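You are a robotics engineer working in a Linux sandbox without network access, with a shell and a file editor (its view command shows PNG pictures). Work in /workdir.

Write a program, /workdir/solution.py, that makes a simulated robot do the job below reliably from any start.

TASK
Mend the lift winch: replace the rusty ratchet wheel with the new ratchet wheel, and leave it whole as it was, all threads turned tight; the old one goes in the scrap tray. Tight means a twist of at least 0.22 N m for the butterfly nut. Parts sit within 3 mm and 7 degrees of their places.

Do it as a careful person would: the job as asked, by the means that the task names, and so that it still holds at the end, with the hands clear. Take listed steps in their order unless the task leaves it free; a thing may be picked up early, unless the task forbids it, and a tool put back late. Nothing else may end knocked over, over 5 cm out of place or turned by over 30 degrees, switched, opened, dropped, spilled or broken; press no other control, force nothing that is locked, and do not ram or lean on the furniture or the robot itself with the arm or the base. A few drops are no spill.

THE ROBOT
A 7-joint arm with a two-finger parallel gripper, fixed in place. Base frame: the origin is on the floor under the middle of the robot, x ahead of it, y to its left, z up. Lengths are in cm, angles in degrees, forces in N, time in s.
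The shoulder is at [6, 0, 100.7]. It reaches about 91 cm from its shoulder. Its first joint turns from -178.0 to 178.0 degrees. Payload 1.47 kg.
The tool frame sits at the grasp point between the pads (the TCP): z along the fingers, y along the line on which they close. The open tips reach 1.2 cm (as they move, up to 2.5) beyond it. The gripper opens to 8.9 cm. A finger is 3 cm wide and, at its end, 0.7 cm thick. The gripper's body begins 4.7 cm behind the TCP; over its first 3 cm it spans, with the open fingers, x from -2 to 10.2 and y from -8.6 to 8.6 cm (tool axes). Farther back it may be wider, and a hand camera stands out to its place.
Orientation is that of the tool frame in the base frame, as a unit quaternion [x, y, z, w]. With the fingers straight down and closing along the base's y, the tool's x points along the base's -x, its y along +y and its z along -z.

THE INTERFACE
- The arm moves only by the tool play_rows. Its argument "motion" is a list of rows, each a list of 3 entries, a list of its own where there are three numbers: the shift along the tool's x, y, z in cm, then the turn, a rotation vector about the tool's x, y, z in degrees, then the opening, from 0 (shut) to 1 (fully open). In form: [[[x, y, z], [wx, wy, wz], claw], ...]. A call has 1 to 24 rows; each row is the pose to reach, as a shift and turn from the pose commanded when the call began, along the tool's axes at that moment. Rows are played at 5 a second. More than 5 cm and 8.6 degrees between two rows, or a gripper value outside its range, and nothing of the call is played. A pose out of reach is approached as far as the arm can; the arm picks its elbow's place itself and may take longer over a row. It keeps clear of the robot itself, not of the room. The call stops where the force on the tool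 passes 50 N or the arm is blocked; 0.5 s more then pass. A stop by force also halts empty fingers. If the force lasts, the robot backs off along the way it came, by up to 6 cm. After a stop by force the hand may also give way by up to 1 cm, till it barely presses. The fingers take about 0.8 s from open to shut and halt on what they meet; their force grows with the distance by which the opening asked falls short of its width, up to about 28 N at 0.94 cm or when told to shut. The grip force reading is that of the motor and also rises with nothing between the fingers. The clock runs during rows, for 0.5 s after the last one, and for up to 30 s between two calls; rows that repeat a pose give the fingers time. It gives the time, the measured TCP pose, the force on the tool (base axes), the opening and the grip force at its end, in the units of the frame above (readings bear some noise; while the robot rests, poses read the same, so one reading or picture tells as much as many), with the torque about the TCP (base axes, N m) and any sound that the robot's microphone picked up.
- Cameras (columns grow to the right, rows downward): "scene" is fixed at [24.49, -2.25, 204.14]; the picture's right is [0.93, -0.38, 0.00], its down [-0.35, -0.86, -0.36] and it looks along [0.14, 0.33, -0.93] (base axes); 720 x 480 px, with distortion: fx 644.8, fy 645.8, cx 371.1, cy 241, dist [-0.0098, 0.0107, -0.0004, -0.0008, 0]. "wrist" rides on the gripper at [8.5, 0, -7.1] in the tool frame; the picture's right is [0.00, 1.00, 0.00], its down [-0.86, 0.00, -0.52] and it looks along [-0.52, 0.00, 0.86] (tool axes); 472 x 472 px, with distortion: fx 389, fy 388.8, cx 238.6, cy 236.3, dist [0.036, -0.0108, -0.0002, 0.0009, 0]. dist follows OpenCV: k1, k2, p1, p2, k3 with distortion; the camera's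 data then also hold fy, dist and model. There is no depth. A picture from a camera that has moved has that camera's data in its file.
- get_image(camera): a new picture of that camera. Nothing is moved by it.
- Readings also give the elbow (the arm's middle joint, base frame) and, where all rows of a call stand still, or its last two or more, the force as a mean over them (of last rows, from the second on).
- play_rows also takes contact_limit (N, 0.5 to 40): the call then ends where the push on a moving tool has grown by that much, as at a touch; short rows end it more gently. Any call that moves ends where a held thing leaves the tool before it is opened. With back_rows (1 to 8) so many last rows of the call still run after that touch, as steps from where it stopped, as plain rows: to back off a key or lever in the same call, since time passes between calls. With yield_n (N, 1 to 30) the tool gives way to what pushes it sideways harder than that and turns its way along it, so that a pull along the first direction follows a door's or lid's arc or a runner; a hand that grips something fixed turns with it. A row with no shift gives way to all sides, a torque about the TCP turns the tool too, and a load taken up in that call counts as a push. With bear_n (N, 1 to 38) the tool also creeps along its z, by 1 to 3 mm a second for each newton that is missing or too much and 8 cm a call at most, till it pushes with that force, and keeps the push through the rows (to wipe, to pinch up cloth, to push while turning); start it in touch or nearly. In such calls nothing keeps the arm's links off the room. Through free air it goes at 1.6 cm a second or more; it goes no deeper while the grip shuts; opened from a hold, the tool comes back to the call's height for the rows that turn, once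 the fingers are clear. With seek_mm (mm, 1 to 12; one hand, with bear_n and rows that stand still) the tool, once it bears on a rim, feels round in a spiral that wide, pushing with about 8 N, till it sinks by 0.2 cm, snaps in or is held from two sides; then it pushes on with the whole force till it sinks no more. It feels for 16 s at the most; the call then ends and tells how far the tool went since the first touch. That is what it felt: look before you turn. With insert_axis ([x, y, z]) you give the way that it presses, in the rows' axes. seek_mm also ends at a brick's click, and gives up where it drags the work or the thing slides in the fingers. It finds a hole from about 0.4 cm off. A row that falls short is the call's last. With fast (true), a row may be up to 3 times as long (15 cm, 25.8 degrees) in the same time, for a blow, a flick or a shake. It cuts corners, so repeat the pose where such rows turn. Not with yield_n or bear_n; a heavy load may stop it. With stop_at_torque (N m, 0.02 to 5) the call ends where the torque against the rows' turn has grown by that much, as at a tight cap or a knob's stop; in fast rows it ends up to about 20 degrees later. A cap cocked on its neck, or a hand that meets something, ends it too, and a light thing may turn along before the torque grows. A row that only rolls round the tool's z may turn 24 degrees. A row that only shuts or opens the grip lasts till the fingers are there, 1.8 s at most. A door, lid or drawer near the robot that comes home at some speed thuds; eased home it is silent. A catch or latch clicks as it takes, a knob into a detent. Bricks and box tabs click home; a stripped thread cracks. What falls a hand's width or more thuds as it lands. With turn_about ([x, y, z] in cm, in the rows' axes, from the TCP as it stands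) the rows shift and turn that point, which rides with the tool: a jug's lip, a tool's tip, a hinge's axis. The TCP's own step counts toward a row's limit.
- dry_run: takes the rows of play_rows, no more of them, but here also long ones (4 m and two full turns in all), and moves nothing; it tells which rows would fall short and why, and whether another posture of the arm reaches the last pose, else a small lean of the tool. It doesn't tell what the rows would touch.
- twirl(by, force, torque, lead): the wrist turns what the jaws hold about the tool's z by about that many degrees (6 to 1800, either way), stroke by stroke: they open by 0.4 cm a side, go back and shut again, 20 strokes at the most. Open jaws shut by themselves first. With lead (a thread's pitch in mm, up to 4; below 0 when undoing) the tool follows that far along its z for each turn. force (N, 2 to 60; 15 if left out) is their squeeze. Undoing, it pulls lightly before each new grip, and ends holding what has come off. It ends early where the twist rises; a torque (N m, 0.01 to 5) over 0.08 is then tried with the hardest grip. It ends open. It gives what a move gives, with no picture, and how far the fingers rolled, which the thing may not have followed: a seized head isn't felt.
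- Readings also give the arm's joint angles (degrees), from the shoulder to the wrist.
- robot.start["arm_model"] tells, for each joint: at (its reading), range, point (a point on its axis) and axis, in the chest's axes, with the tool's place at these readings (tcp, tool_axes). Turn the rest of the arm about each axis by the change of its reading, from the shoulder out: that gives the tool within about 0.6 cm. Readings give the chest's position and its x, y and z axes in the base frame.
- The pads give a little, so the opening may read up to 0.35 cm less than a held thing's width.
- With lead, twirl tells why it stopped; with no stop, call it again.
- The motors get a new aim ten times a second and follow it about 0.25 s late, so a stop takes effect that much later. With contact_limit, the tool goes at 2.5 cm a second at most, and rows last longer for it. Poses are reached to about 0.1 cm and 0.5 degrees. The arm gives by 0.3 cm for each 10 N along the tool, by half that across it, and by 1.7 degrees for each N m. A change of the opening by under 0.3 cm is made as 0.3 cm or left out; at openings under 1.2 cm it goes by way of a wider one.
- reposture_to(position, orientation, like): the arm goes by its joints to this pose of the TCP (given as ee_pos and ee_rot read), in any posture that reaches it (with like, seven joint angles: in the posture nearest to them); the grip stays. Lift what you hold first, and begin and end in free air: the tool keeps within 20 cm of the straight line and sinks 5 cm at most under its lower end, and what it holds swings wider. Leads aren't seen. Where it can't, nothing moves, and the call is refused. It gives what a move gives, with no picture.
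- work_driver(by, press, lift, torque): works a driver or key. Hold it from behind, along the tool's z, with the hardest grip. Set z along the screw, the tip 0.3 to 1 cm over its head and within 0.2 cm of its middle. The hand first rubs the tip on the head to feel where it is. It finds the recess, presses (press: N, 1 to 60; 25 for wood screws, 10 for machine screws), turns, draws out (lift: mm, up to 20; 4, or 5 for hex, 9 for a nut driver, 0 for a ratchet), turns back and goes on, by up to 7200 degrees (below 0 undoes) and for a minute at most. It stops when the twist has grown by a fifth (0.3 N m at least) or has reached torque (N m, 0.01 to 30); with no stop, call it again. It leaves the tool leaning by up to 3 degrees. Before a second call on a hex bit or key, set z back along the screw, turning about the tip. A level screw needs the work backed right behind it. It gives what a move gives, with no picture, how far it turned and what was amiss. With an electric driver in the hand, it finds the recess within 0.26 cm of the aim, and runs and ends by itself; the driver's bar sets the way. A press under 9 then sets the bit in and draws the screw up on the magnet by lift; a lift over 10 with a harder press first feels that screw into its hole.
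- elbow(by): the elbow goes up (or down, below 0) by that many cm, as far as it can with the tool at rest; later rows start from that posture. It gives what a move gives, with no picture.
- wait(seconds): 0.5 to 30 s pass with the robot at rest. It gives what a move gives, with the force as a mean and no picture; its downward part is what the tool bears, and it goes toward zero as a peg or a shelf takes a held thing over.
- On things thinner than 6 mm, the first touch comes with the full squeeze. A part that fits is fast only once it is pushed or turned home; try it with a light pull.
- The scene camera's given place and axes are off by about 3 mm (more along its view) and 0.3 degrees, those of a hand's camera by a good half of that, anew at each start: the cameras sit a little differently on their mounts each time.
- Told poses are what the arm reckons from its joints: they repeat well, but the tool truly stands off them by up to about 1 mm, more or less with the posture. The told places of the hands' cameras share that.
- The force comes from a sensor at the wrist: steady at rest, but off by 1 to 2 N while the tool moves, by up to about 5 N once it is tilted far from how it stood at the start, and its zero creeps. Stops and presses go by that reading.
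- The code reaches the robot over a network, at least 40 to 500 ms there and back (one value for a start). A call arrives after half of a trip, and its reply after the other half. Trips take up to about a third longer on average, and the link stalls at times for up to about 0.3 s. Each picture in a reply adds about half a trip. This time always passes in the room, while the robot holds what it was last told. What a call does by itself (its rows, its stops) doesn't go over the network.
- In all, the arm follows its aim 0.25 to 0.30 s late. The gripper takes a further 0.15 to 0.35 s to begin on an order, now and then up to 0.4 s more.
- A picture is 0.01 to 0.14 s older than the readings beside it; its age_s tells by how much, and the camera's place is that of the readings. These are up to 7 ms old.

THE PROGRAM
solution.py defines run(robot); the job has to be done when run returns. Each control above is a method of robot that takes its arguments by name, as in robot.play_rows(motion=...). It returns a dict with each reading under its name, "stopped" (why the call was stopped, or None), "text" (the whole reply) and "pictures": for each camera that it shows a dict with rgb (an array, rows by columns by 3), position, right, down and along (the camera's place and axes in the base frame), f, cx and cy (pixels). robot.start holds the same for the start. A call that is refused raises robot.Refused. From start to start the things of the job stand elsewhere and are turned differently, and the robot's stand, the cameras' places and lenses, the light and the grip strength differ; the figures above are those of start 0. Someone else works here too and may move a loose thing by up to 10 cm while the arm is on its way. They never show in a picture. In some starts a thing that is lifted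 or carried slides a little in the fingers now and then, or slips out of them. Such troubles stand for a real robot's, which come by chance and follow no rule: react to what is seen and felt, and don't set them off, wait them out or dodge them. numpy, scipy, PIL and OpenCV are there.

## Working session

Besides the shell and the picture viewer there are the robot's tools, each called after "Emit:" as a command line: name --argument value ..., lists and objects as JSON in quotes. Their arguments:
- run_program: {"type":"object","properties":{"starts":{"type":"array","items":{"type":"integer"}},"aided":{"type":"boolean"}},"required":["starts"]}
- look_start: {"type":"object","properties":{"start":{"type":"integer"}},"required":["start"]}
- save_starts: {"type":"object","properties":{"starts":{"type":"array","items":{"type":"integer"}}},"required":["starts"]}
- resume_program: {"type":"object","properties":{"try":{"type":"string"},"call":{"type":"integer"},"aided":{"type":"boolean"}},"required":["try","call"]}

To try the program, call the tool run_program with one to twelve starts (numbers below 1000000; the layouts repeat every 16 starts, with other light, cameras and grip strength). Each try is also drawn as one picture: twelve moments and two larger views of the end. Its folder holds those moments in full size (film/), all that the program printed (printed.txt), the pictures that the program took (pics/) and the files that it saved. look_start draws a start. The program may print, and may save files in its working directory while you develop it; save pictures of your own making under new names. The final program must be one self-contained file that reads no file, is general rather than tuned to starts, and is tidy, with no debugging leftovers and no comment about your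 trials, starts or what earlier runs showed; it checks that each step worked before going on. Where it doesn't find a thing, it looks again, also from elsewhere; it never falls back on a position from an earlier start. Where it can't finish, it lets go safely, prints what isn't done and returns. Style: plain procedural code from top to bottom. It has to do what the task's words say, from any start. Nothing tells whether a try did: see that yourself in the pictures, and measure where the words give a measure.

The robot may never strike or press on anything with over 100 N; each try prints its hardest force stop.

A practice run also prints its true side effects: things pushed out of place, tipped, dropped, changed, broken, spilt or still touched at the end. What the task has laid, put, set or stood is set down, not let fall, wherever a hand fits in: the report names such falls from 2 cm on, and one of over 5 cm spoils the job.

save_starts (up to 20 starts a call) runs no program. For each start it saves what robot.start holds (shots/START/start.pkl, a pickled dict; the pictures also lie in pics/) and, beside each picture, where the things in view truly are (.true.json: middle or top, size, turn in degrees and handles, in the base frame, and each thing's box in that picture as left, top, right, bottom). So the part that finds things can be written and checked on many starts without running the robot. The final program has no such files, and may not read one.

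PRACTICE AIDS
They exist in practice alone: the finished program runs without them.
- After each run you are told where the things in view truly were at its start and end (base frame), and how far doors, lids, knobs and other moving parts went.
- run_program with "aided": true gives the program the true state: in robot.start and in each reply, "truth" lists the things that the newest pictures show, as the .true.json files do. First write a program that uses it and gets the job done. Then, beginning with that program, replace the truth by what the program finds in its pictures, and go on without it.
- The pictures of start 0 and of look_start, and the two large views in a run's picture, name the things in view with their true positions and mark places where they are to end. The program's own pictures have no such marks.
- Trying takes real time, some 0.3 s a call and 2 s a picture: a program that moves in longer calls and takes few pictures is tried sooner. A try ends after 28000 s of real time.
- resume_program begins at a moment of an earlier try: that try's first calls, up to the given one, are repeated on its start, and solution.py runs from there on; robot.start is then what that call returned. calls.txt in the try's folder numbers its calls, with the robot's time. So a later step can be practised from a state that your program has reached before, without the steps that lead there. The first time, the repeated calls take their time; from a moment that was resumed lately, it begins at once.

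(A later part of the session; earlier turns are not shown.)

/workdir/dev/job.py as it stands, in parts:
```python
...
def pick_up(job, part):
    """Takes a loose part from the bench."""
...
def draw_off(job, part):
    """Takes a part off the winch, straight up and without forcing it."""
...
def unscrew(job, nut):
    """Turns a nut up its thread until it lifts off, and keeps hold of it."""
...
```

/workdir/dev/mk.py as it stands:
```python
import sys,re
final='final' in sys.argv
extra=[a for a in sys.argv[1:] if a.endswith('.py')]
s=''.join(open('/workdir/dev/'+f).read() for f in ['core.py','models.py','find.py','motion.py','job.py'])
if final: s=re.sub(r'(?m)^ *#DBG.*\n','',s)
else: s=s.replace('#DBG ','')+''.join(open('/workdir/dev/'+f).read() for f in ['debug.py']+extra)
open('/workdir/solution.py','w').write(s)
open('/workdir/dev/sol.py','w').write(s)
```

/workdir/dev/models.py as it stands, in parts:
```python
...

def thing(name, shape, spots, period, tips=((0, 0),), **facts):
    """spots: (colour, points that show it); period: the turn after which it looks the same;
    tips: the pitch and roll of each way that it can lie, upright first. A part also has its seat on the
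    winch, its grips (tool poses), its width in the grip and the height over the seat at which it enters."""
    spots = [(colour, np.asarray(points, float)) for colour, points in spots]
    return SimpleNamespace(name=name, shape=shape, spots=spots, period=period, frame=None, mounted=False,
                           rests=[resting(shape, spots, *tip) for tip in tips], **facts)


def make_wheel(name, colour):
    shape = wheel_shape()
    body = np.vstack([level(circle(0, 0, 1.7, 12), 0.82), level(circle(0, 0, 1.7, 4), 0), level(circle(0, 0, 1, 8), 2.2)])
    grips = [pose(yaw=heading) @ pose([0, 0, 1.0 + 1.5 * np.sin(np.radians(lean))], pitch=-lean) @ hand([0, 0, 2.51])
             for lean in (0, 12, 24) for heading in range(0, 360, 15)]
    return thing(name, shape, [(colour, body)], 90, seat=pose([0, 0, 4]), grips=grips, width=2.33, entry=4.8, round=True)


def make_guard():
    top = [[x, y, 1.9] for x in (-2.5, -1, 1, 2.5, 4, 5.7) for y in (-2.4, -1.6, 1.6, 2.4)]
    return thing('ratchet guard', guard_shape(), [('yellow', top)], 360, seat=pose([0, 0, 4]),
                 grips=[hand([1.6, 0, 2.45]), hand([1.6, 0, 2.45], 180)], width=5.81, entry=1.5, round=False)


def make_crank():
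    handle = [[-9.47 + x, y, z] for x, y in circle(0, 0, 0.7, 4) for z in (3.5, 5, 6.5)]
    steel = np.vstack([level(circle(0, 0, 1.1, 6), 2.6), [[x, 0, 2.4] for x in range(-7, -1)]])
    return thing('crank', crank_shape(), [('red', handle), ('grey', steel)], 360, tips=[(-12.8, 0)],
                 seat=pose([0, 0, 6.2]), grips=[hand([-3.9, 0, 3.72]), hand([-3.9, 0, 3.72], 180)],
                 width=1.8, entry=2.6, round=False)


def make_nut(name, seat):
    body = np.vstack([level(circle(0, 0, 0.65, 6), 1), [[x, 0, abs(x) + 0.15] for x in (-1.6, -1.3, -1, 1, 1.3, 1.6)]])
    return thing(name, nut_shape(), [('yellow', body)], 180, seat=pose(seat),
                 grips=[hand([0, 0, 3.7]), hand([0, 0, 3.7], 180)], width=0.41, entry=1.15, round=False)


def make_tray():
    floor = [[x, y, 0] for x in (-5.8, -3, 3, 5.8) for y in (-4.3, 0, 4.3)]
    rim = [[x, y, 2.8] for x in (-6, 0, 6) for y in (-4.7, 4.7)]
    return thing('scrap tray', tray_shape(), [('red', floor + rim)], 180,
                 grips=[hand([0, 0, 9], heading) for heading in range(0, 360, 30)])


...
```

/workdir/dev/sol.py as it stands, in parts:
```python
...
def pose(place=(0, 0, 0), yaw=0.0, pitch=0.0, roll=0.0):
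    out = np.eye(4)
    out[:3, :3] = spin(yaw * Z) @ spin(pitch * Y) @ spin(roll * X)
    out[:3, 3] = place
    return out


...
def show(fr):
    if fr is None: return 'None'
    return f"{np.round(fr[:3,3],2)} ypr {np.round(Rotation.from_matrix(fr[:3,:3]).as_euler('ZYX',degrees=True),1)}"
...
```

```bash
cd /workdir/dev && cat motion.py debug.py
```

```text
# ---------------------------------------------------------------- moving the hand
# The job holds the robot, its last reading, the pose and opening last asked for (aim, opening),
# the part in the hand (load) and all that has been found so far.

WIDEST = 8.88
SHOULDER = np.array([6.0, 0.0, 100.7])


class Trouble(Exception):
    """A step can't be finished."""


class Lost(Exception):
    """A part isn't where it should be, and has to be found and fetched anew."""


def bearing(frame):
    return np.degrees(np.arctan2(frame[1, 3] - SHOULDER[1], frame[0, 3] - SHOULDER[0]))


def overreach(tool):
    """How far the wrist would lie beyond what the arm reaches with ease."""
    wrist = at(inv(tool), SHOULDER) + 24.7 * Z
    return np.hypot(wrist[2], np.linalg.norm(wrist[:2]) - 7.6) - 64.2


def in_reach(tool):
    return pose(-1.15 * max(overreach(tool), 0) * spin(bearing(tool) * Z) @ X) @ tool


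def tool_now(job):
    tool = pose(job.reading['ee_pos'])
    tool[:3, :3] = Rotation.from_quat(job.reading['ee_rot']).as_matrix()
    return tool


def way(job, start, goal, step=4.5):
    """Poses from start to goal. The wrist goes round the way that keeps it off its limits."""
    a, b = (np.append(f[:3, 3], Rotation.from_matrix(f[:3, :3]).as_euler('ZYX', degrees=True)) for f in (start, goal))
    change = np.append(b[:3] - a[:3], wrap(b[3:] - a[3:]))
    if abs(change[3]) > 20:
        unwound = bearing(start) - job.reading['joint angles'][6]
        change[3] = bearing(goal) + wrap(b[3] - bearing(goal)) - unwound - wrap(a[3] - unwound)
    n = int(np.ceil(max(np.linalg.norm(change[:3]) / step, np.abs(change[3:]).sum() / 8, 1e-6)))
    return [pose(v[:3], *v[3:]) for v in np.linspace(a, a + change, n + 1)[1:]]


def play(job, rows, **options):
    """Plays rows of (tool pose, opening) and tells whether they were stopped."""
    stopped = False
    while rows and not stopped:
        batch, rows, motion = rows[:24], rows[24:], []
        for goal, opening in batch:
            step = inv(job.aim) @ goal
            motion.append([step[:3, 3].round(4).tolist(),
                           Rotation.from_matrix(step[:3, :3]).as_rotvec(degrees=True).round(4).tolist(),
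                           float(np.clip(opening / WIDEST, 0, 1))])
        job.reading = job.robot.play_rows(motion=motion, **options)
        job.aim, job.opening = batch[-1]
        stopped = bool(job.reading['stopped'])
        if stopped or apart(job.aim, tool_now(job))[0] > 0.6:
            job.aim = tool_now(job)
        #DBG log_play(job, motion, options)
        if job.load and job.reading['opening'] < 0.55 * job.load.width:
            part, job.load = job.load, None
            part.frame, part.last_seen = None, job.aim @ part.held
            raise Lost(f'the {part.name} slipped out of the fingers')
    return stopped


def rest(job):
    """Stands still for a moment; gives the force and the torque."""
    play(job, [(job.aim, job.opening)] * 3)
    return np.array(job.reading['wrist_force']), np.array(job.reading['torque'])


def set_opening(job, opening):
    play(job, [(job.aim, opening)])
    return job.reading['opening']


def glide(job, poses, opening=None):
    """Moves through free air, and keeps the aim in step with where the arm arrives."""
    if play(job, [(tool, job.opening if opening is None else opening) for tool in poses]):
        rest(job)
        raise Trouble('the arm was stopped on its way')
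    job.aim = pose(0.3 * (tool_now(job) - job.aim)[:3, 3]) @ job.aim


def creep(job, goal, limit, step=0.25):
    """Moves slowly in a straight line and tells whether a touch of limit N stopped it."""
    start = job.aim
    stopped = play(job, [(tool, job.opening) for tool in way(job, start, goal, step)], contact_limit=limit)
    if stopped:
        line = (goal - start)[:3, 3]
        on_line = pose(line * (line @ (job.aim - goal)[:3, 3]) / max(line @ line, 1e-9)) @ goal
        if apart(on_line, job.aim)[0] < 0.2:
            job.aim = on_line
    return stopped


def raise_elbow(job):
    """Brings the elbow back up; turns of the wrist let it wander."""
    job.reading = job.robot.elbow(by=15)
    job.aim = pose(0.5 * (tool_now(job) - job.aim)[:3, 3]) @ job.aim


def hand_boxes(opening):
    """The hand as boxes in the tool frame: (lowest corner, highest corner)."""
    half, tip = opening / 2, tip_depth(opening)
    return [([-1.6, -half - 0.9, -5], [1.6, half + 0.9, tip]), ([-1.7, -half - 1.5, -5], [1.7, half + 1.5, tip - 1.5]),
            ([-2, -half - 2.8, -5], [2, half + 2.8, tip - 3.4]), ([-2.2, -half - 4.3, -12], [2.2, half + 4.3, tip - 4.9]),
            ([0, -2.6, -30], [10.8, 2.6, -4.6]), ([-7.5, -6, -40], [5, 6, -7.7])]


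def load_box(part):
    points = at(part.held, outline(part))
    return points.min(axis=0) - 0.3, points.max(axis=0) + [0.3, 0.3, 1.0]


def outline(thing):
    return np.vstack([thing.shape['points'], *(points for _, points in thing.spots)])


def obstacles(job, but=None):
    things = [t for t in job.things if t.frame is not None and t is not but and t is not job.load]
    return np.vstack([job.card, at(job.winch, job.base['points']), *(at(t.frame, outline(t)) for t in things)])


def clearance(points, tool, boxes):
    local = at(inv(tool), points)
    return min(np.linalg.norm(np.maximum(np.maximum(low - local, local - high), 0), axis=1).min() for low, high in boxes)


def travel(job, goal, opening=None):
    """Takes the hand up, across and down to the goal, high enough to clear all that is known."""
    opening = job.opening if opening is None else opening
    boxes = hand_boxes(max(opening, job.reading['opening'])) + ([load_box(job.load)] if job.load else [])
    points = obstacles(job)
    for height in job.winch[2, 3] + np.arange(10, 36):
        start, end = (in_reach(raised(tool, max(height - tool[2, 3], 0))) for tool in (job.aim, goal))
        if min(clearance(points, tool, boxes) for tool in [start] + way(job, start, end, 1.5)) > 1.5:
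            break
    if start[2, 3] > job.aim[2, 3] + 0.3:
        glide(job, way(job, job.aim, start, 3.5))
    down = [end] + way(job, end, goal, 3.5) if end[2, 3] > goal[2, 3] + 0.3 else way(job, end, goal)
    glide(job, way(job, job.aim, end) + down, opening)


def handiest(job, tools, opening, but=None):
    """Which of the tool poses leaves the most room, within reach and with little turning or leaning."""
    points, boxes = obstacles(job, but), hand_boxes(opening)

    def cost(tool):
        turn = wrap(yaw_of(tool) - bearing(tool))
        return (-10 * min(clearance(points, tool, boxes), 2.5) + 40 * max(overreach(tool), 0)
                + 0.02 * abs(turn - wrap(yaw_of(job.aim) - bearing(job.aim))) + 0.4 * max(abs(turn) - 140, 0)
                + 0.4 * (180 - lean_of(tool)))
    return int(np.argmin([cost(tool) for tool in tools]))


import pickle, sys, traceback
np.set_printoptions(precision=2, suppress=True, linewidth=200)
COUNT=[0]
def brief(job):
    r=job.reading
    return f"t={r['time']} p={r['ee_pos']} yaw={yaw_of(tool_now(job)):.1f} F={r['wrist_force']} T={r['torque']} op={r['opening']} j={np.round(r['joint angles']).astype(int).tolist()}"
def show(fr):
    if fr is None: return 'None'
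    return f"{np.round(fr[:3,3],2)} ypr {np.round(Rotation.from_matrix(fr[:3,:3]).as_euler('ZYX',degrees=True),1)}"
def truth_of(job,part):
    key={'crank':'crank','ratchet guard':'guard','new wheel':'new','rusty wheel':'rusty','scrap tray':'tray'}.get(part.name,'nut')
    return [(t.get('centre'), t['yaw'], t.get('tilt')) for t in job.reading.get('truth', []) if key in t['name']] or ''
def log_play(job,motion,options):
    r=job.reading
    extra=[l for l in r['text'].split('\n') if not l.split(':')[0] in ('time','ee_pos','ee_rot','wrist_force','torque','opening','grip_force','joint angles','elbow') and not l.startswith('joints allow') and not l.startswith('truth')]
    with open('plays.txt','a') as f:
        f.write(f"{len(motion)} {options} {brief(job)} err={(tool_now(job)-job.aim)[:3,3].round(2)} load={job.load.name if job.load else None} {extra}\n")
    for l in extra:
        if 'force on the tool changed' not in l and 'torque grew' not in l and 'mean' not in l: print('   !!', r['time'], l[:200])
def log_look(job,picture):
    COUNT[0]+=1
    state={k:v for k,v in job.reading.items() if k!='pictures'}
    know=dict(winch=job.winch,fix=job.fix,tint=job.tint,table=job.table,card=job.card,load=job.load.name if job.load else None,things={t.name:dict(frame=t.frame,mounted=t.mounted,held=getattr(t,'held',None)) for t in job.things})
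    pickle.dump(dict(pictures={'wrist':picture},state=state,know=know),open(f'v{COUNT[0]:02d}.pkl','wb'))
    cv2.imwrite(f'v{COUNT[0]:02d}.jpg',picture['rgb'][:,:,::-1],[1,92])
    print(f'   [v{COUNT[0]:02d}] t={job.reading["time"]}')
def log_map(job,name,card):
    im=np.dstack([card*200,job.table*160,card*200]).astype(np.uint8).transpose(1,0,2)[::-1]
    cv2.imwrite(name+'.png',cv2.resize(im,None,fx=3,fy=3,interpolation=cv2.INTER_NEAREST))
```

```bash
cd /workdir/dev && cat job.py
```

```text
# ---------------------------------------------------------------- getting to know the bench

CELL = 0.5
GRID = (200, 120)
CELLS = lattice(CELL * np.arange(GRID[0]) - 55, CELL * np.arange(GRID[1]) - 25, [0])
FLAT = [1, 1, 0, 0, 0, 8]


def cells_of(job, points):
    """The rows and columns of the table's map under some points."""
    index = np.round((at(inv(job.winch), points) - CELLS[0])[..., :2] / CELL).astype(int)
    return tuple(np.moveaxis(np.clip(index, 0, np.array(GRID) - 1), -1, 0))


def grown(mask, by):
    size = 2 * round(by / CELL) + 1
    return cv2.dilate(mask.astype(np.uint8), cv2.getStructuringElement(cv2.MORPH_ELLIPSE, (size, size))) > 0


def cells_showing(job, view, colour):
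    cells = at(job.winch, CELLS)
    near = np.linalg.norm(cells - view['camera'][:3, 3], axis=1) < view['focal'][0] / 3.5
    return (near & (shows(view, colour, cells) > 0)).reshape(GRID)


def look(job):
    """A picture from the hand's camera. What it shows of the bare table goes into the map."""
    picture = job.robot.get_image(camera='wrist')['pictures']['wrist']
    view = make_view(picture, job.fix, moved(fingers(job.reading['opening']), tool_now(job))['solids'])
    #DBG log_look(job, picture)
    if job.tint is not None:
        paint(view, job.tint)
        job.table |= cells_showing(job, view, 'table')
    return view


def scene_view(job):
    return make_view(job.robot.get_image(camera='scene')['pictures']['scene'])


def find_winch(job, whole):
    """Finds the winch roughly, in the scene camera or from around the robot, and then from right above."""
    heights = np.arange(job.aim[2, 3] - 56, job.aim[2, 3] - 14, 2)
    home = raised(job.aim, 3)
    for swing in (0, 40, -40, 80, -80, 0):
        goal = pose(SHOULDER) @ pose(yaw=np.clip(bearing(home) + swing, -100, 100) - bearing(home)) @ pose(-SHOULDER) @ home
        glide(job, way(job, job.aim, goal), WIDEST)
        job.scene = scene_view(job)
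        frame, merit = spot_winch(job.scene, whole, heights)
        if merit < 0.5:
            frame, merit = spot_winch(look(job), whole, heights)
        #DBG print('rough winch', show(frame), merit)
        if merit > 0.5:
            over = frame @ hand([0, 0, 32], 90)
            glide(job, way(job, job.aim, in_reach(raised(over, max(job.aim[2, 3] - over[2, 3], 0)))))
            raise_elbow(job)
            frame, merit = spot_winch(look(job), whole, frame[2, 3] + np.arange(-8, 9, 2))
            #DBG print('near winch', show(frame), merit)
            if merit > 0.55:
                job.winch = frame
                return
    raise Trouble("the winch can't be seen")


def measure_winch(job, whole, views, height_slack):
    """Fits the winch and the camera's place on the hand to views from all round the spindle."""
    for reaches in ((10, 7, 5, 3), (4, 2.5, 1.5, 1.5)):
        job.winch, edges = fit(views, whole.shape, job.winch, [1, 1, height_slack, 0, 0, 3], reaches,
                               camera_slack=[0.3, 0.3, 0.3, 0.5, 0.5, 0.5])
    job.fix = inv(views[0]['told']) @ views[0]['camera']
    #DBG print('winch', show(job.winch), edges, 'fix', show(job.fix))
    if edges < 0.4:
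        raise Trouble("the winch can't be measured")
    for part in job.things:
        if part.mounted:
            part.frame = job.winch @ part.seat


def map_bench(job, views):
    """Maps the bare table, and the card that leans back behind the winch."""
    beside = at(job.winch, [[x, y, 0] for x in range(-14, 15) for y in range(-9, 10) if abs(x) > 10 or abs(y) > 7])

    def table_tint(some):
        pixels = [(view, project(view, beside[~hidden(beside, view['camera'][:3, 3], view['screen'])])) for view in some]
        return np.median(np.vstack([sample(tints(view), spots[None])[0][in_frame(view, spots)] for view, spots in pixels]), axis=0)

    job.tint = table_tint(views)
    paper = np.zeros(GRID, bool)
    for view in views:
        paint(view, job.tint)
        job.table |= cells_showing(job, view, 'table')
        paper |= cells_showing(job, view, 'paper')
    paper &= ~job.table & (CELLS[:, 1] > 8).reshape(GRID)
    count, labels, sizes, _ = cv2.connectedComponentsWithStats(paper.astype(np.uint8))
    card = np.zeros(GRID, np.uint8)
    found = [k for k in range(1, count) if sizes[k, cv2.CC_STAT_AREA] * CELL ** 2 > 40]
    if found:
        cv2.fillConvexPoly(card, cv2.convexHull(cv2.findNonZero(np.isin(labels, found).astype(np.uint8))), 1)
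    card = grown(card, 1)
    depth = CELL * np.cumsum(card, axis=1)
    points = (CELLS + np.outer(np.minimum(2 * depth, 27), Z)).reshape(*GRID, 3)
    job.card = at(job.winch, points[::3][card[::3] & (depth[::3] < 16)])
    #DBG log_map(job, 'map', card)


def survey(job):
    """Finds and measures the winch, maps the bench, and finds the new wheel and the tray."""
    whole = make_winch([job.guard, job.crank, job.guard_nut, job.crank_nut])
    find_winch(job, whole)
    views = []
    for heading, height in ((225, 30), (180, 19), (90, 19), (0, 19), (-45, 30)):
        goal = in_reach(job.winch @ hand([0, 0, height], heading))
        glide(job, way(job, job.aim, goal))
        views.append(look(job))
    measure_winch(job, whole, views, 1)
    map_bench(job, views)
    read_wings(job, job.crank_nut, views)
    feel_height(job, job.crank_nut)
    measure_winch(job, whole, views, 0)
    for nut in (job.crank_nut, job.guard_nut):
        read_wings(job, nut, views)
    for loose in (job.new_wheel, job.tray):
        frame, merit = max((find_in(job, view, loose) for view in views), key=lambda found: found[1])
        #DBG print(loose.name, show(frame), merit)
        loose.frame = frame if merit > 0.6 else None
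        if loose.frame is None:
            hunt(job, loose)


def feel_height(job, nut):
    """Touches a seated nut's hub, which tells the winch's height."""
    touch = nut.frame @ hand([0, 0, NUT_TOUCH], 0)
    touch = [touch, touch @ pose(yaw=180)][handiest(job, [touch, touch @ pose(yaw=180)], 1.3, nut)]
    travel(job, raised(touch, 1.8), 1.3)
    if not creep(job, raised(touch, -0.7), 3.5, 0.15) or abs(job.aim[2, 3] - touch[2, 3]) > 0.65:
        raise Trouble("the winch isn't as high as it looks")
    #DBG print('felt', tool_now(job)[2, 3] - touch[2, 3])
    job.winch = raised(job.winch, tool_now(job)[2, 3] - touch[2, 3])
    glide(job, [raised(job.aim, 1.5)])


def read_wings(job, nut, views, rise=0.0):
    """Measures how a nut stands on its thread, and tells whether it's there."""
    seat = raised(job.winch @ nut.seat, rise)
    fits = [fit(views, nut.shape, seat @ pose(yaw=yaw), [0.05, 0.05, 0.3, 0, 0, 10], (4, 2.5, 1.5)) for yaw in range(0, 180, 12)]
    frame, edges = max(fits, key=lambda found: found[1])
    #DBG print('wings', nut.name, show(inv(seat) @ frame), np.round(sorted(f[1] for f in fits)[::-2], 2))
    nut.frame = pose(seat[:3, 3], yaw_of(frame))
    return edges > 0.35


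# ---------------------------------------------------------------- finding loose things

def find_in(job, view, loose):
    """Searches one view for a thing on the table, away from the other things."""
    places = at(job.winch, CELLS[grown(job.table, 3).ravel() & np.any(np.abs(CELLS) > [8.5, 6, 0], axis=1)])
    for other in job.things:
        if other is not loose and other is not job.load and other.frame is not None and not other.mounted:
            places = places[np.linalg.norm(places - at(other.frame, other.spots[0][1]).mean(axis=0), axis=1) > 2.5]
    return search(view, loose, places, FLAT)


def opening_for(job, loose):
    return job.opening if job.load else getattr(loose, 'width', WIDEST) + 1.6


def best_grip(job, loose):
    tools = [loose.frame @ grip for grip in loose.grips]
    return loose.grips[handiest(job, tools, opening_for(job, loose), loose)]


def close_look(job, loose):
    """Goes over a loose thing and measures it there. Gives the grip to use, or None if it isn't there."""
    for _ in range(4):
        grip, before = best_grip(job, loose), loose.frame
        travel(job, in_reach(raised(before @ grip, 6)), opening_for(job, loose))
        view = look(job)
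        turns = (0, 30, 60) if loose.period == 90 else (0,)
        frame, merit = max((refine(view, loose, before @ pose(yaw=turn), FLAT) for turn in turns), key=lambda found: found[1])
        #DBG print('close', loose.name, show(frame), round(merit, 2), truth_of(job, loose))
        if merit < 0.68:
            frame, merit = max((frame, merit), find_in(job, view, loose), key=lambda found: found[1])
            #DBG print('  searched', show(frame), round(merit, 2))
        if merit < 0.55:
            break
        loose.frame = frame
        grips = [g for g in loose.grips if apart(frame @ g, before @ grip)[1] < 10]
        if grips and apart(frame, before)[0] < 1.5:
            return min(grips, key=lambda g: apart(frame @ g, before @ grip)[1])
    loose.frame, loose.last_seen = None, loose.frame
    return None


def hunt(job, loose):
    """Finds a thing: where it was, or else from viewpoints all along the bench. Gives the grip to use."""
    grip = None if loose.frame is None else close_look(job, loose)
    near = at(inv(job.winch), getattr(loose, 'last_seen', job.winch)[:3, 3])
    stands = [(near[0], min(near[1], 4), heading) for heading in (0, 180, 90)]
    stands += sorted(((x, 0, heading) for x in (-25, -8, 8, 22) for heading in (0, 180)), key=lambda s: abs(s[0] - near[0]))
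    for x, y, heading in stands:
        if grip is not None:
            break
        travel(job, in_reach(job.winch @ hand([x, y, 23], heading)), job.opening if job.load else WIDEST)
        frame, merit = find_in(job, look(job), loose)
        #DBG print('hunt', loose.name, show(frame), round(merit, 2), truth_of(job, loose))
        if merit > 0.5:
            loose.frame = frame
            grip = close_look(job, loose)
    if grip is None:
        raise Trouble(f"the {loose.name} can't be found")
    return grip


# ---------------------------------------------------------------- taking and laying down

def centred(part, held):
    """A part's pose in the hand, with what the pads fix put right: its middle and, if it's flat, its turn."""
    grip = min(part.grips, key=lambda g: apart(held @ g, np.eye(4))[1])
    turn, pitch, _ = Rotation.from_matrix((held @ grip)[:3, :3]).as_euler('ZYX', degrees=True)
    return pose((held @ grip)[:3, 3] * [1, 0, 1]) @ pose(pitch=pitch) @ pose(yaw=turn if part.round else 0) @ inv(grip)


def close_on(job, part, goal):
    """Lowers the open hand round a part and shuts it; tells whether it has the part's width."""
    glide(job, way(job, job.aim, raised(goal, 2.2), 2.5))
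    blocked = creep(job, goal, 4, 0.4) and job.aim[2, 3] > goal[2, 3] + 0.25
    held, opening = inv(tool_now(job)) @ part.frame, job.opening
    job.free_force = np.array(job.reading['wrist_force'])
    if blocked or abs(set_opening(job, 0) - part.width) > 0.25:
        #DBG print('no grip', part.name, blocked, brief(job))
        set_opening(job, opening)
        return False
    job.load, part.held = part, centred(part, held)
    return True


def pick_up(job, part):
    """Takes a loose part from the bench."""
    for _ in range(4):
        grip = hunt(job, part)
        if close_on(job, part, part.frame @ grip):
            return
    raise Trouble(f"the {part.name} can't be gripped")


def side_push(job):
    """What pushes the hand sideways."""
    return (rest(job)[0] - job.free_force) * [1, 1, 0]


def draw_off(job, part):
    """Takes a part off the winch, straight up and without forcing it."""
    for _ in range(3):
        goal = part.frame @ best_grip(job, part)
        travel(job, raised(goal, 3.5), opening_for(job, part))
        if close_on(job, part, goal):
            break
    else:
        raise Trouble(f"the {part.name} can't be gripped")
    top = goal[2, 3] + part.entry + 0.3
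    for _ in range(8):
        eased = pose(0.015 * side_push(job)) @ job.aim
        #DBG print('draw', part.name, brief(job))
        if not creep(job, raised(eased, top - eased[2, 3]), 9, 0.45):
            part.mounted = False
            return
    raise Trouble(f"the {part.name} doesn't come off")


def measure_load(job, view):
    """Measures how the part sits in the fingers: it may have slid or tipped. Tells whether it shows clearly."""
    part, tool = job.load, tool_now(job)
    local = seen_from(view, tool)
    held, edges = fit([local], part.shape, part.held, [0.3, 0.3, 0, 0, 0, 2], (4, 2.5, 1.5))
    for pitch in (0, -8, 8, -18, 18):
        for slide in (0, 0.3, 0.6, 0.9):
            guess = pose(-slide * tool[2, :3]) @ pose(2 * Z, pitch=pitch) @ pose(-2 * Z) @ part.held
            other, other_edges = fit([local], part.shape, guess, [0.3, 0.3, 0.3, 0, 5, 2])
            if other_edges > edges + 0.08:
                held, edges = other, other_edges
        if edges > 0.5:
            break
    #DBG print('held', part.name, 'was', show(part.held), 'now', show(held), round(edges, 2), truth_of(job, part))
    if edges > 0.35:
        part.held = centred(part, held)
    return edges > 0.35


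def free_spot(job, part):
    """The nearest place where a part can lie with room round it, and where the hand fits in."""
    bare = job.table.astype(np.uint8)
    for other in job.things:
        if other is not part and other.frame is not None and not other.mounted:
            corners = np.column_stack(cells_of(job, at(other.frame, outline(other)))[::-1]).astype(np.int32)
            cv2.fillConvexPoly(bare, cv2.convexHull(corners), 0)
    bare[[0, -1]] = bare[:, [0, -1]] = 0
    room = CELL * cv2.distanceTransform(bare, cv2.DIST_L2, 5)
    places = at(job.winch, CELLS[(room > 2).ravel()][::2])
    points, boxes = obstacles(job), hand_boxes(part.width + 1.6)
    for least in (3.3, 2.2):
        for turn in (0, 90, -90, 180):
            lying = pose(yaw=yaw_of(job.aim @ part.held) + turn) @ part.rests[0]
            footprint = at(lying, outline(part)[::6])
            margin = room[cells_of(job, footprint + places[:, None])].min(axis=1)
            distance = np.linalg.norm(places + footprint.mean(axis=0) - job.aim[:3, 3], axis=1)
            for k in np.argsort(distance - 1.5 * np.minimum(margin, 6)):
                if margin[k] > least:
                    tool = pose(places[k]) @ lying @ inv(part.held)
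                    if (overreach(raised(tool, 7)) < -1 and abs(wrap(yaw_of(tool) - bearing(tool))) < 150
                            and clearance(points, tool, boxes) > least - 0.8):
                        return pose(places[k]) @ lying
    raise Trouble(f'there is no room to lay the {part.name} down')


def still_free(job, view, part, spot):
    """Tells whether the table is bare round a spot, as far as the view shows it, and corrects the map."""
    under = np.zeros(GRID, bool)
    under[cells_of(job, at(spot, outline(part)))] = True
    index = np.flatnonzero(grown(under, 2))
    cells = at(job.winch, CELLS[index])
    low, high = load_box(part)
    cover = moved(solid(oblong(low[0], high[0], low[1], high[1]), low[2], high[2]), tool_now(job))['solids']
    pixels = project(view, cells)
    seen = in_frame(view, pixels) & (pixels[:, 1] < view['centre'][1] + 25) & ~hidden(cells, view['camera'][:3, 3], cover)
    taken = seen & (shows(view, 'table', cells) == 0)
    #DBG print('still free', seen.sum(), taken.sum())
    if taken.sum() * CELL ** 2 < 3:
        return True
    job.table.flat[index[taken]] = False
    return False


def lay_down(job, spot):
    """Lowers the part in the hand onto a spot and lets go; tells whether it came to rest there."""
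    part = job.load
    goal = spot @ inv(part.held)
    glide(job, way(job, job.aim, raised(goal, 3), 3))
    touched = creep(job, raised(goal, -0.8), 3.5, 0.3)
    #DBG print('lay', part.name, touched, job.aim[2, 3] - goal[2, 3], truth_of(job, part))
    if not touched or job.aim[2, 3] > goal[2, 3] + 1.2:
        glide(job, way(job, job.aim, raised(goal, 6), 3))
        return False
    job.load, part.frame = None, spot
    set_opening(job, part.width + 1.6)
    return True


def park(job, part):
    """Lays the part in the hand on a free spot of the table."""
    for _ in range(5):
        spot = free_spot(job, part)
        travel(job, raised(spot @ inv(part.held), 7))
        view = look(job)
        measure_load(job, view)
        if still_free(job, view, part, spot):
            if lay_down(job, spot):
                return
            job.table[cells_of(job, at(spot, outline(part)))] = False
    raise Trouble(f"the {part.name} can't be laid down")


def scrap(job, part):
    """Lays the part in the hand into the tray, and checks that it lies there."""
    for _ in range(3):
        hunt(job, job.tray)
        spot = pose(job.tray.frame[:3, 3] + 0.4 * Z, yaw_of(job.aim @ part.held))
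        spot = in_reach(spot @ inv(part.held)) @ part.held
        if lay_down(job, spot):
            glide(job, way(job, job.aim, in_reach(raised(job.aim, 8))))
            if shows(look(job), 'rust', at(spot, part.spots[0][1])).mean() < 0.3:
                raise Lost(f"the {part.name} isn't in the tray")
            return
    raise Trouble(f"the {part.name} can't be laid in the tray")


# ---------------------------------------------------------------- putting parts on

def feel_in(job, part, seat, depth):
    """Lowers the part in the hand to depth over its seat. Where it catches, it follows the side push
    or tries a little to one side. Gives the height over the seat that it has reached."""
    tries = [radius * spin(angle * Z) @ X for radius, step in ((0.1, 90), (0.19, 45)) for angle in range(0, 360, step)]
    centre = shift = np.zeros(3)
    for attempt in range(24):
        goal = pose(shift) @ seat @ inv(part.held)
        if attempt == 0:
            glide(job, way(job, job.aim, raised(goal, part.entry + 1.0), 2))
            job.free_force = np.array(job.reading['wrist_force'])
        creep(job, raised(goal, min(job.aim[2, 3] - goal[2, 3] + 0.3, part.entry + 0.9)), 15, 0.3)
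        creep(job, raised(goal, depth - 0.4), 4 if depth else 7, 0.3)
        gap = tool_now(job)[2, 3] - goal[2, 3]
        #DBG print('feel', part.name, attempt, shift.round(2), round(gap, 2), 'err', (tool_now(job) - goal)[:2, 3].round(2), brief(job), truth_of(job, part))
        if gap > depth + 0.15 and attempt % 4 == 0:
            measure_load(job, look(job))
            gap = (tool_now(job) @ part.held)[2, 3] - seat[2, 3]
        if gap < depth + 0.15:
            break
        push = side_push(job)
        if np.linalg.norm(push) > 1.3:
            shift = shift + push * np.clip(0.022, 0.05 / np.linalg.norm(push), 0.1 / np.linalg.norm(push))
            centre = shift if gap < part.entry - 0.3 else centre
        elif tries:
            shift = centre + job.winch[:3, :3] @ tries.pop(0)
        else:
            break
    return gap


def put_on(job, part, depth=0.0):
    """Brings the part in the hand over its seat, lowers it to depth over the seat and lets go."""
    turns = [pose(yaw=turn) for turn in range(0, 360, part.period)]
    turn = turns[handiest(job, [job.winch @ part.seat @ turn @ inv(part.held) for turn in turns], part.width + 1.6)]
    over = job.winch @ pose(Z * max(11.4 - part.seat[2, 3], 0) if not depth else 2.8 * Z) @ part.seat @ turn
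    travel(job, over @ inv(part.held))
    view = look(job)
    clear = measure_load(job, view)
    others = join(job.base, *(moved(p.shape, inv(job.winch) @ p.frame) for p in job.things if p.mounted))
    winch, edges = fit([view], others, job.winch, [0.2, 0.2, 0, 0, 0, 0.5], (3, 2, 1.5),
                       moved(part.shape, tool_now(job) @ part.held)['solids'])
    #DBG print('local winch', (winch - job.winch)[:3, 3].round(3), round(yaw_of(winch) - yaw_of(job.winch), 2), round(edges, 2))
    seat = job.winch @ part.seat @ turn
    if not clear or lean_of(seat @ inv(part.held) @ inv(job.aim)) > 15:
        park(job, part)
        raise Lost(f"the {part.name} doesn't sit well in the fingers")
    gap = feel_in(job, part, seat, depth)
    if gap > max(depth + 0.15, part.entry - 1.0):
        creep(job, raised(job.aim, 2), 15)
        park(job, part)
        raise Lost(f"the {part.name} doesn't go on")
    job.load, part.frame, part.mounted = None, raised(seat, depth), True
    set_opening(job, 1.3 if depth else part.width + 1.6)


def check_seated(job, part):
    """Looks whether a part sits on its seat."""
    glide(job, way(job, job.aim, raised(job.aim, 7), 3.5))
    view = look(job)
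    cover = moved(job.base, job.winch)['solids']
    fits = [fit([view], part.shape, raised(part.frame, rise), [0.1, 0.1, 0.5, 1, 1, 3], cover=cover) for rise in (0, 0.5, 1.0, 1.8)]
    frame, edges = max(fits, key=lambda found: found[1])
    #DBG print('seated', part.name, show(inv(part.frame) @ frame), round(edges, 2), truth_of(job, part))
    return edges > 0.4 and apart(frame, part.frame)[0] < 0.28 and apart(frame, part.frame)[1] < 5


# ---------------------------------------------------------------- the butterfly nuts

NUT_TOUCH = 3.62
THREAD = 0.76
PITCH = 0.125


def roll_rows(tool, angle, step, opening):
    """Rows that turn the hand about the upright by an angle, anticlockwise from above."""
    count = max(int(np.ceil(abs(angle) / step)), 1)
    return [(tool @ pose(yaw=-a), opening) for a in np.linspace(0, angle, count + 1)[1:]]


def turn_left(job, sense):
    """How far the wrist has still to go in a stroke."""
    return 90 - sense * wrap(yaw_of(job.aim) - bearing(job.aim))


def grip_wings(job, nut, sense):
    """Lets go, winds the wrist back and grips the wings anew, just over the hub."""
    for attempt in range(3):
        heading = bearing(nut.frame) + sense * (wrap(sense * (yaw_of(nut.frame) - bearing(nut.frame)) + 50, 180) - 50)
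        goal = hand(nut.frame[:3, 3] + (NUT_TOUCH + 0.13) * Z, heading)
        rows = []
        if apart(job.aim, goal)[0] > 0.5 or lean_of(job.aim) < 179:
            travel(job, raised(goal, 1.6), 1.3)
        else:
            up = hand(goal[:3, 3] + 1.4 * Z, yaw_of(job.aim))
            rows = [(job.aim, 1.3), (up, 1.3)]
            rows += roll_rows(up, heading - bearing(up) - wrap(yaw_of(up) - bearing(up)), 23.9, 1.3)
        if job.reading['elbow'][2] < job.elbow_top - 2.5:
            play(job, rows)
            raise_elbow(job)
            job.elbow_top, rows = job.reading['elbow'][2], []
        rows += [(raised(goal, 1.4), 1.3), (raised(goal, 0.5), 1.3), (goal, 1.3), (goal, 0)]
        stopped = play(job, rows)
        push = job.reading['wrist_force'][2] - job.free_force[2]
        #DBG print('wings', nut.name, round(nut.frame[2, 3] - (job.winch @ nut.seat)[2, 3], 2), brief(job))
        if not stopped and abs(job.reading['opening'] - nut.width) < 0.2 and push < 14:
            if push > 3:
                nut.frame = raised(nut.frame, 0.03 * push)
                play(job, [(raised(goal, 0.03 * push), 0)])
            return
        set_opening(job, 2.2)
        glide(job, way(job, job.aim, raised(goal, 6), 3))
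        if not read_wings(job, nut, [look(job)], nut.frame[2, 3] - (job.winch @ nut.seat)[2, 3]):
            break
    nut.mounted, nut.frame, nut.last_seen = False, None, nut.frame
    raise Lost(f"the {nut.name} isn't on its thread")


def turn_nut(job, nut, angle, step, **options):
    """Turns the gripped nut, anticlockwise from above, and follows its thread. Tells whether it was stopped."""
    before, seat = yaw_of(job.aim), (job.winch @ nut.seat)[2, 3]
    stopped = play(job, roll_rows(job.aim, angle, step, 0), **options)
    turned = angle + wrap(yaw_of(job.aim) - before - angle)
    rise = np.clip(nut.frame[2, 3] - seat + PITCH * turned / 360, 0, THREAD + 0.1)
    nut.frame = pose([*nut.frame[:2, 3], seat + rise], yaw_of(job.aim))
    return stopped


def start_strokes(job, nut):
    """Brings the open fingers over a nut; gives the torque that the wrist reads with nothing to turn."""
    if apart(job.aim, nut.frame)[0] > 5:
        travel(job, hand(nut.frame[:3, 3] + (NUT_TOUCH + 1.8) * Z, yaw_of(job.aim)), 1.3)
    job.free_force, torque = rest(job)
    job.elbow_top = job.reading['elbow'][2]
    return torque[2]


def unscrew(job, nut):
    """Turns a nut up its thread until it lifts off, and keeps hold of it."""
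    start_strokes(job, nut)
    seat = (job.winch @ nut.seat)[2, 3]
    for stroke in range(24):
        grip_wings(job, nut, 1)
        if stroke == 0:
            turn_nut(job, nut, 36, 6)
        turn_nut(job, nut, turn_left(job, 1), 23.9)
        if nut.frame[2, 3] - seat > THREAD - 0.09:
            gripped = job.aim
            if not creep(job, raised(gripped, 0.9), 4, 0.15):
                job.load, nut.mounted, nut.held = nut, False, centred(nut, inv(gripped) @ nut.frame)
                return
            #DBG print('lift', brief(job))
    raise Trouble(f"the {nut.name} doesn't come off")


def snug_up(job, nut, zero):
    """Turns on in small steps while the twist rises; tells whether the nut is tight."""
    for _ in range(25):
        twist = rest(job)[1][2] - zero
        #DBG print('snug', round(twist, 2), brief(job), truth_of(job, nut))
        if twist > 0.33 or twist < 0.06:
            return twist > 0.33
        turn_nut(job, nut, -4 if twist < 0.2 else -1.5, 4)
    return False


def tighten(job, nut):
    """Turns a nut down its thread until it's tight."""
    zero = start_strokes(job, nut)
    seat = (job.winch @ nut.seat)[2, 3]
    for stroke in range(26):
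        grip_wings(job, nut, -1)
        near = nut.frame[2, 3] - seat < 0.27
        for _ in range(4):
            stopped = turn_nut(job, nut, -turn_left(job, -1), 12 if near else 23.9, stop_at_torque=0.12 if near else 0.25)
            if (stopped or near) and snug_up(job, nut, zero):
                set_opening(job, 1.3)
                return
            if turn_left(job, -1) < 10:
                break
    raise Trouble(f"the {nut.name} doesn't get tight")


# ---------------------------------------------------------------- the job

def remove(job, part):
    """Takes a part off the winch: the rusty wheel goes into the tray, the others onto the table."""
    for _ in range(5):
        try:
            if not part.mounted:
                pick_up(job, part)
            elif part in (job.crank_nut, job.guard_nut):
                unscrew(job, part)
            else:
                draw_off(job, part)
            (scrap if part is job.rusty_wheel else park)(job, part)
            return
        except Lost as why:
            print(f'{why}; looking for it')
    raise Trouble(f"the {part.name} keeps getting away")


def install(job, part):
    """Puts a part onto the winch; a nut is turned tight."""
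    for _ in range(6):
        try:
            (draw_off if part.mounted else pick_up)(job, part)
            if part in (job.crank_nut, job.guard_nut):
                put_on(job, part, THREAD)
                tighten(job, part)
            else:
                put_on(job, part)
            part.frame = pose((job.winch @ part.seat)[:3, 3], yaw_of(part.frame))
            if check_seated(job, part):
                return
        except Lost as why:
            print(f'{why}; fetching it anew')
    raise Trouble(f"the {part.name} doesn't get seated")


def withdraw(job):
    """Lays down what the hand still holds and takes the hand clear."""
    try:
        if job.load and not job.load.mounted:
            park(job, job.load)
    except (Trouble, Lost, job.robot.Refused):
        if job.load:
            creep(job, raised(job.aim, -20), 4, 0.5)
    job.load = None
    set_opening(job, min(job.reading['opening'] + 1.6, WIDEST))
    if job.winch is not None:
        play(job, [(tool, job.opening) for tool in way(job, job.aim, in_reach(raised(job.aim, job.winch[2, 3] + 28 - job.aim[2, 3])))])


def run(robot):
    job = SimpleNamespace(robot=robot, reading=robot.start, opening=robot.start['opening'], load=None, fix=np.eye(4),
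                          winch=None, base=base_shape(), tint=None, table=np.zeros(GRID, bool), card=np.zeros((0, 3)),
                          crank_nut=make_nut("crank's nut", [0, 0, 8.8]), guard_nut=make_nut("guard's nut", [4.6, 0, 5.9]),
                          crank=make_crank(), guard=make_guard(), tray=make_tray(),
                          rusty_wheel=make_wheel('rusty wheel', 'rust'), new_wheel=make_wheel('new wheel', 'grey'))
    job.aim = tool_now(job)
    coming_off = [job.crank_nut, job.crank, job.guard_nut, job.guard, job.rusty_wheel]
    going_on = [job.new_wheel, job.guard, job.guard_nut, job.crank, job.crank_nut]
    job.things = coming_off + [job.new_wheel, job.tray]
    for part in coming_off:
        part.mounted = True
    steps = [(remove, part) for part in coming_off] + [(install, part) for part in going_on]
    try:
        survey(job)
        while steps:
            step, part = steps[0]
            #DBG print('=====', step.__name__, part.name, job.reading['time'])
            step(job, part)
            steps.pop(0)
        print('The new wheel is in, the rusty one is in the tray, and both nuts are tight.')
    except (Trouble, Lost, robot.Refused) as why:
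        #DBG traceback.print_exc(file=sys.stdout)
        print(f'Stopped: {why}. Not done: ' + ', '.join(f'{step.__name__} the {part.name}' for step, part in steps) + '.')
    withdraw(job)
```

```bash
cd /workdir/dev && python3 - <<'E'
import re
s=open('job.py').read()
s=s.replace("elif part in (job.crank_nut, job.guard_nut):","elif part.threaded:")
s=s.replace("""            (draw_off if part.mounted else pick_up)(job, part)
            if part in (job.crank_nut, job.guard_nut):""","""            take(job, part)
            if part.threaded:""")
s=s.replace("""            if not part.mounted:
                pick_up(job, part)
            elif part.threaded:
                unscrew(job, part)
            else:
                draw_off(job, part)
""","""            take(job, part)
""")
s=s.replace("""def remove(job, part):""","""def take(job, part):
    if not part.mounted:
        pick_up(job, part)
    elif part.threaded:
        unscrew(job, part)
    else:
        draw_off(job, part)


def remove(job, part):""")
open('job.py','w').write(s)
s=open('models.py').read()
s=s.replace("def thing(name, shape, spots, period, tips=((0, 0),), **facts):","def thing(name, shape, spots, period, tips=((0, 0),), threaded=False, **facts):")
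s=s.replace("period=period, frame=None, mounted=False,\n","period=period, frame=None, mounted=False, threaded=threaded,\n")
s=s.replace("180, seat=pose(seat),\n","180, threaded=True, seat=pose(seat),\n")
open('models.py','w').write(s)
E
python3 mk.py && python3 -c "
import sol
from sol import *
for p in (make_crank(),make_tray(),make_guard(),make_nut('n',[0,0,0]),make_wheel('w','grey')):
    print(p.name, show(p.rests[0]))
"; cat t5.py; cat ../shots/0/*.true.json | head -80
```

```text
crank [10.34  0.    0.32] ypr [  0.  -12.8   0. ]
scrap tray [-0.  0.  0.] ypr [0. 0. 0.]
ratchet guard [-1.62  0.    0.  ] ypr [0. 0. 0.]
n [0. 0. 0.] ypr [0. 0. 0.]
w [0. 0. 0.] ypr [0. 0. 0.]
from dbg import *
import json
np.set_printoptions(precision=2,suppress=True,linewidth=200)
def truth(s):
    T=json.load(open(f'../shots/{s}/pics/000_scene.true.json'))['things']
    n=max([t for t in T if t['name']=='butterfly nut'],key=lambda t:t['centre'][2])
    g=[t for t in T if t['name']=='ratchet guard'][0]
    w=[t for t in T if t['name']=='new ratchet wheel']
    return pose(n['centre'][:2]+[74],g['yaw']),(w[0] if w else None),T
if __name__=='__main__':
  for s in range(16):
    d=pickle.load(open(f'../shots/{s}/start.pkl','rb')); v=make_view(d['pictures']['scene'])
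    W,w,T=truth(s)
    def col(p,fr=W):
        c=sample(v['rgb'],project(v,at(fr,p))[None])[0]; c=np.median(c,0)+4
        return np.array([np.log(c[0]/c[1]),np.log(c[1]/c[2]),np.log(c[1])])
    wood=col([[u,vv,0] for u in (-20,-14,12,14) for vv in (-8,-4,0,4,8)])
    m=np.median(v['rgb'].reshape(-1,3),0)+4
    out=[('wood',wood),('med',np.array([np.log(m[0]/m[1]),np.log(m[1]/m[2]),np.log(m[1])])-wood),('yel',col([[2.2,2,5.9],[2.2,-2,5.9],[3,-2,5.9]])-wood),('blue',col([[-5,-3,4],[7.6,0,.4],[5,-5.3,.4],[-5,-5.3,0.4]])-wood),('handle',col([[-9.5,0,12.5]])-wood),('tray',col([[24,2,.4]])-wood),('wheel',col(level(circle(0,0,1.6,8),-0.3),pose(w['centre']))-wood),('floor',col([[0,-20,0],[5,-20,0],[-5,-20,0]])-wood)]
    print(s,' '.join(f'{k}{x}' for k,x in out))cat: '../shots/0/*.true.json': No such file or directory
```

Emit:
run_program --starts '[0,9]' --aided true

```text
start 0: the program ran to its end; ended at 100 s after 50 calls; force stops 0; side effects: none; picture: runs/010_start0/film.png
truly, at the start (base frame, cm): new ratchet wheel middle [24.9, 45.4, 75.1], turned 178.0 degrees; ratchet guard middle [38.6, 39.2, 78.9], turned -45.0 degrees; winch crank middle [34.2, 43.6, 83.4], turned -45.0 degrees; butterfly nut middle [40.7, 37.0, 80.9], turned -45.0 degrees; butterfly nut middle [37.5, 40.3, 83.9], turned -45.0 degrees; rusty ratchet wheel middle [37.5, 40.3, 79.1], turned -45.0 degrees; scrap top [55.9, 24.7, 74.4], turned -45.0 degrees
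truly, at the end (base frame, cm): new ratchet wheel middle [24.9, 45.4, 75.1], turned 178.0 degrees; ratchet guard middle [38.6, 39.2, 78.9], turned -45.0 degrees; winch crank middle [34.2, 43.6, 83.4], turned -45.0 degrees; butterfly nut middle [40.7, 37.0, 80.9], turned -45.0 degrees; butterfly nut middle [37.5, 40.3, 83.9], turned -45.0 degrees; scrap top [55.9, 24.7, 74.4], turned -45.0 degrees; leaflet middle [56.3, 62.0, 87.3], turned -55.0 degrees
osition: [-0.02, -0.01, 100.71]
   !! 70.1 chest axes: [[1.0, 0.0, 0.0], [0.0, 1.0, 0.0], [0.0, 0.0, 1.0]]
   [v15] t=70.1
hunt scrap tray [59.8  20.89 74.03] ypr [135.   0.   0.] 0.55 [([55.9, 24.7, 75.4], -45.0, 0)]
   !! 73.2 chest position: [-0.02, -0.02, 100.71]
   !! 73.2 chest axes: [[1.0, -0.0001, 0.0], [0.0001, 1.0, 0.0], [0.0, 0.0, 1.0]]
   [v16] t=73.2
close scrap tray [59.74 20.87 74.03] ypr [134.   0.   0.] 0.35 [([55.9, 24.7, 75.4], -45.0, 0)]
  searched [59.74 20.87 74.03] ypr [134.   0.   0.] 0.35
   !! 78.4 chest position: [-0.02, -0.01, 100.71]
   !! 78.4 chest axes: [[1.0, 0.0, 0.0], [0.0, 1.0, 0.0], [0.0, 0.0, 1.0]]
   [v17] t=78.4
hunt scrap tray [53.49 27.24 74.03] ypr [135.1   0.    0. ] 0.51 [([55.9, 24.7, 75.4], -45.0, 0)]
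   !! 80.1 chest position: [-0.02, -0.01, 100.71]
   !! 80.1 chest axes: [[1.0, 0.0, 0.0], [0.0, 1.0, 0.0], [0.0, 0.0, 1.0]]
   [v18] t=80.1
close scrap tray [53.45 27.27 74.03] ypr [134.9   0.    0. ] 0.44 [([55.9, 24.7, 75.4], -45.0, 0)]
  searched [55.32 24.23 74.03] ypr [135.1   0.    0. ] 0.51
   !! 86.2 chest position: [-0.02, -0.01, 100.71]
   !! 86.2 chest axes: [[1.0, 0.0, 0.0], [0.0, 1.0, 0.0], [0.0, 0.0, 1.0]]
   [v19] t=86.2
hunt scrap tray [56.25 27.29 74.03] ypr [45.1  0.   0. ] 0.42 [([55.9, 24.7, 75.4], -45.0, 0)]
   !! 92.3 chest position: [-0.02, -0.01, 100.71]
   !! 92.3 chest axes: [[1.0, 0.0, 0.0], [0.0, 1.0, 0.0], [0.0, 0.0, 1.0]]
   [v20] t=92.3
hunt scrap tray None 0.0 
   !! 97.9 chest position: [-0.02, -0.01, 100.71]
   !! 97.9 chest axes: [[1.0, 0.0, 0.0], [0.0, 1.0, 0.0], [0.0, 0.0, 1.0]]
   [v21] t=97.9
hunt scrap tray None 0.0 
Traceback (most recent call last):
  File "solution.py", line 1272, in run
    survey(job)
    ~~~~~~^^^^^
  File "solution.py", line 770, in survey
    hunt(job, loose)
    ~~~~^^^^^^^^^^^^
  File "solution.py", line 853, in hunt
    raise Trouble(f"the {loose.name} can't be found")
<run_path>.Trouble: the scrap tray can't be found
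Stopped: the scrap tray can't be found. Not done: remove the crank's nut, remove the crank, remove the guard's nut, remove the ratchet guard, remove the rusty wheel, install the new wheel, install the ratchet guard, install the guard's nut, install the crank, install the crank's nut.
   !! 99.0 chest position: [-0.02, -0.01, 100.71]
   !! 99.0 chest axes: [[1.0, 0.0, 0.0], [0.0, 1.0, 0.0], [0.0, 0.0, 1.0]]
   !! 100.1 chest position: [-0.02, -0.01, 100.71]
   !! 100.1 chest axes: [[1.0, 0.0, 0.0], [0.0, 1.0, 0.0], [0.0, 0.0, 1.0]]

start 9: the program ran to its end; ended at 120 s after 46 calls; force stops 0; side effects: none; picture: runs/010_start9/film.png
truly, at the start (base frame, cm): new ratchet wheel middle [52.4, 44.2, 75.1], turned 89.0 degrees; ratchet guard middle [42.2, 42.7, 78.9], turned -45.0 degrees; winch crank middle [37.7, 47.1, 83.4], turned -45.0 degrees; butterfly nut middle [44.3, 40.6, 80.9], turned -45.0 degrees; butterfly nut middle [41.0, 43.8, 83.9], turned -45.0 degrees; scrap top [59.4, 28.3, 74.4], turned -45.0 degrees
truly, at the end (base frame, cm): new ratchet wheel middle [52.4, 44.2, 75.1], turned 89.0 degrees; ratchet guard middle [42.2, 42.7, 78.9], turned -45.0 degrees; winch crank middle [37.7, 47.1, 83.4], turned -45.0 degrees; butterfly nut middle [44.3, 40.6, 80.9], turned -45.0 degrees; butterfly nut middle [41.0, 43.8, 83.9], turned -45.0 degrees; scrap top [59.4, 28.3, 74.4], turned -45.0 degrees; leaflet middle [57.9, 66.3, 87.3], turned -38.0 degrees
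.4, 28.3, 75.4], -45.0, 0)]
  searched [59.35 26.18 74.02] ypr [45.  0.  0.] 0.5
   !! 79.4 chest position: [-0.0, -0.02, 100.7]
   !! 79.4 chest axes: [[1.0, 0.0, 0.0], [0.0, 1.0, 0.0], [0.0, 0.0, 1.0]]
   [v13] t=79.4
hunt scrap tray None 0.0 [([59.4, 28.3, 75.4], -45.0, 0)]
   !! 86.1 chest position: [-0.0, -0.02, 100.7]
   !! 86.1 chest axes: [[1.0, 0.0, 0.0], [0.0, 1.0, 0.0], [0.0, 0.0, 1.0]]
   [v14] t=86.1
hunt scrap tray [59.32 26.24 74.02] ypr [44.3  0.   0. ] 0.45 [([59.4, 28.3, 75.4], -45.0, 0)]
   !! 93.0 chest position: [-0.0, -0.02, 100.7]
   !! 93.0 chest axes: [[1.0, 0.0, 0.0], [0.0, 1.0, 0.0], [0.0, 0.0, 1.0]]
   [v15] t=93.0
hunt scrap tray [56.97 30.69 74.02] ypr [135.   0.   0.] 0.5 [([59.4, 28.3, 75.4], -45.0, 0)]
   !! 95.8 chest position: [-0.0, -0.01, 100.7]
   !! 95.8 chest axes: [[1.0, 0.0, 0.0], [0.0, 1.0, -0.0001], [0.0, 0.0001, 1.0]]
   [v16] t=95.8
close scrap tray [57.02 30.64 74.02] ypr [135.1   0.    0. ] 0.45 [([59.4, 28.3, 75.4], -45.0, 0)]
  searched [57.02 30.64 74.02] ypr [135.1   0.    0. ] 0.45
   !! 102.8 chest position: [-0.0, -0.02, 100.7]
   !! 102.8 chest axes: [[1.0, 0.0, 0.0], [0.0, 1.0, 0.0], [0.0, 0.0, 1.0]]
   [v17] t=102.8
hunt scrap tray [59.15 26.33 74.02] ypr [44.8  0.   0. ] 0.46 [([59.4, 28.3, 75.4], -45.0, 0)]
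   !! 109.7 chest position: [-0.0, -0.02, 100.7]
   !! 109.7 chest axes: [[1.0, 0.0001, 0.0], [-0.0001, 1.0, 0.0], [0.0, 0.0, 1.0]]
   [v18] t=109.7
hunt scrap tray None 0.0 
   !! 116.5 chest position: [-0.0, -0.02, 100.7]
   !! 116.5 chest axes: [[1.0, 0.0, 0.0], [0.0, 1.0, 0.0], [0.0, 0.0, 1.0]]
   [v19] t=116.5
hunt scrap tray None 0.0 
Traceback (most recent call last):
  File "solution.py", line 1272, in run
    survey(job)
    ~~~~~~^^^^^
  File "solution.py", line 770, in survey
    hunt(job, loose)
    ~~~~^^^^^^^^^^^^
  File "solution.py", line 853, in hunt
    raise Trouble(f"the {loose.name} can't be found")
<run_path>.Trouble: the scrap tray can't be found
Stopped: the scrap tray can't be found. Not done: remove the crank's nut, remove the crank, remove the guard's nut, remove the ratchet guard, remove the rusty wheel, install the new wheel, install the ratchet guard, install the guard's nut, install the crank, install the crank's nut.
   !! 118.4 chest position: [-0.0, -0.02, 100.7]
   !! 118.4 chest axes: [[1.0, 0.0, 0.0], [0.0, 1.0, 0.0], [0.0, 0.0, 1.0]]
   !! 120.0 chest position: [-0.0, -0.02, 100.7]
   !! 120.0 chest axes: [[1.0, 0.0, 0.0], [0.0, 1.0, 0.0], [0.0, 0.0, 1.0]]
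```

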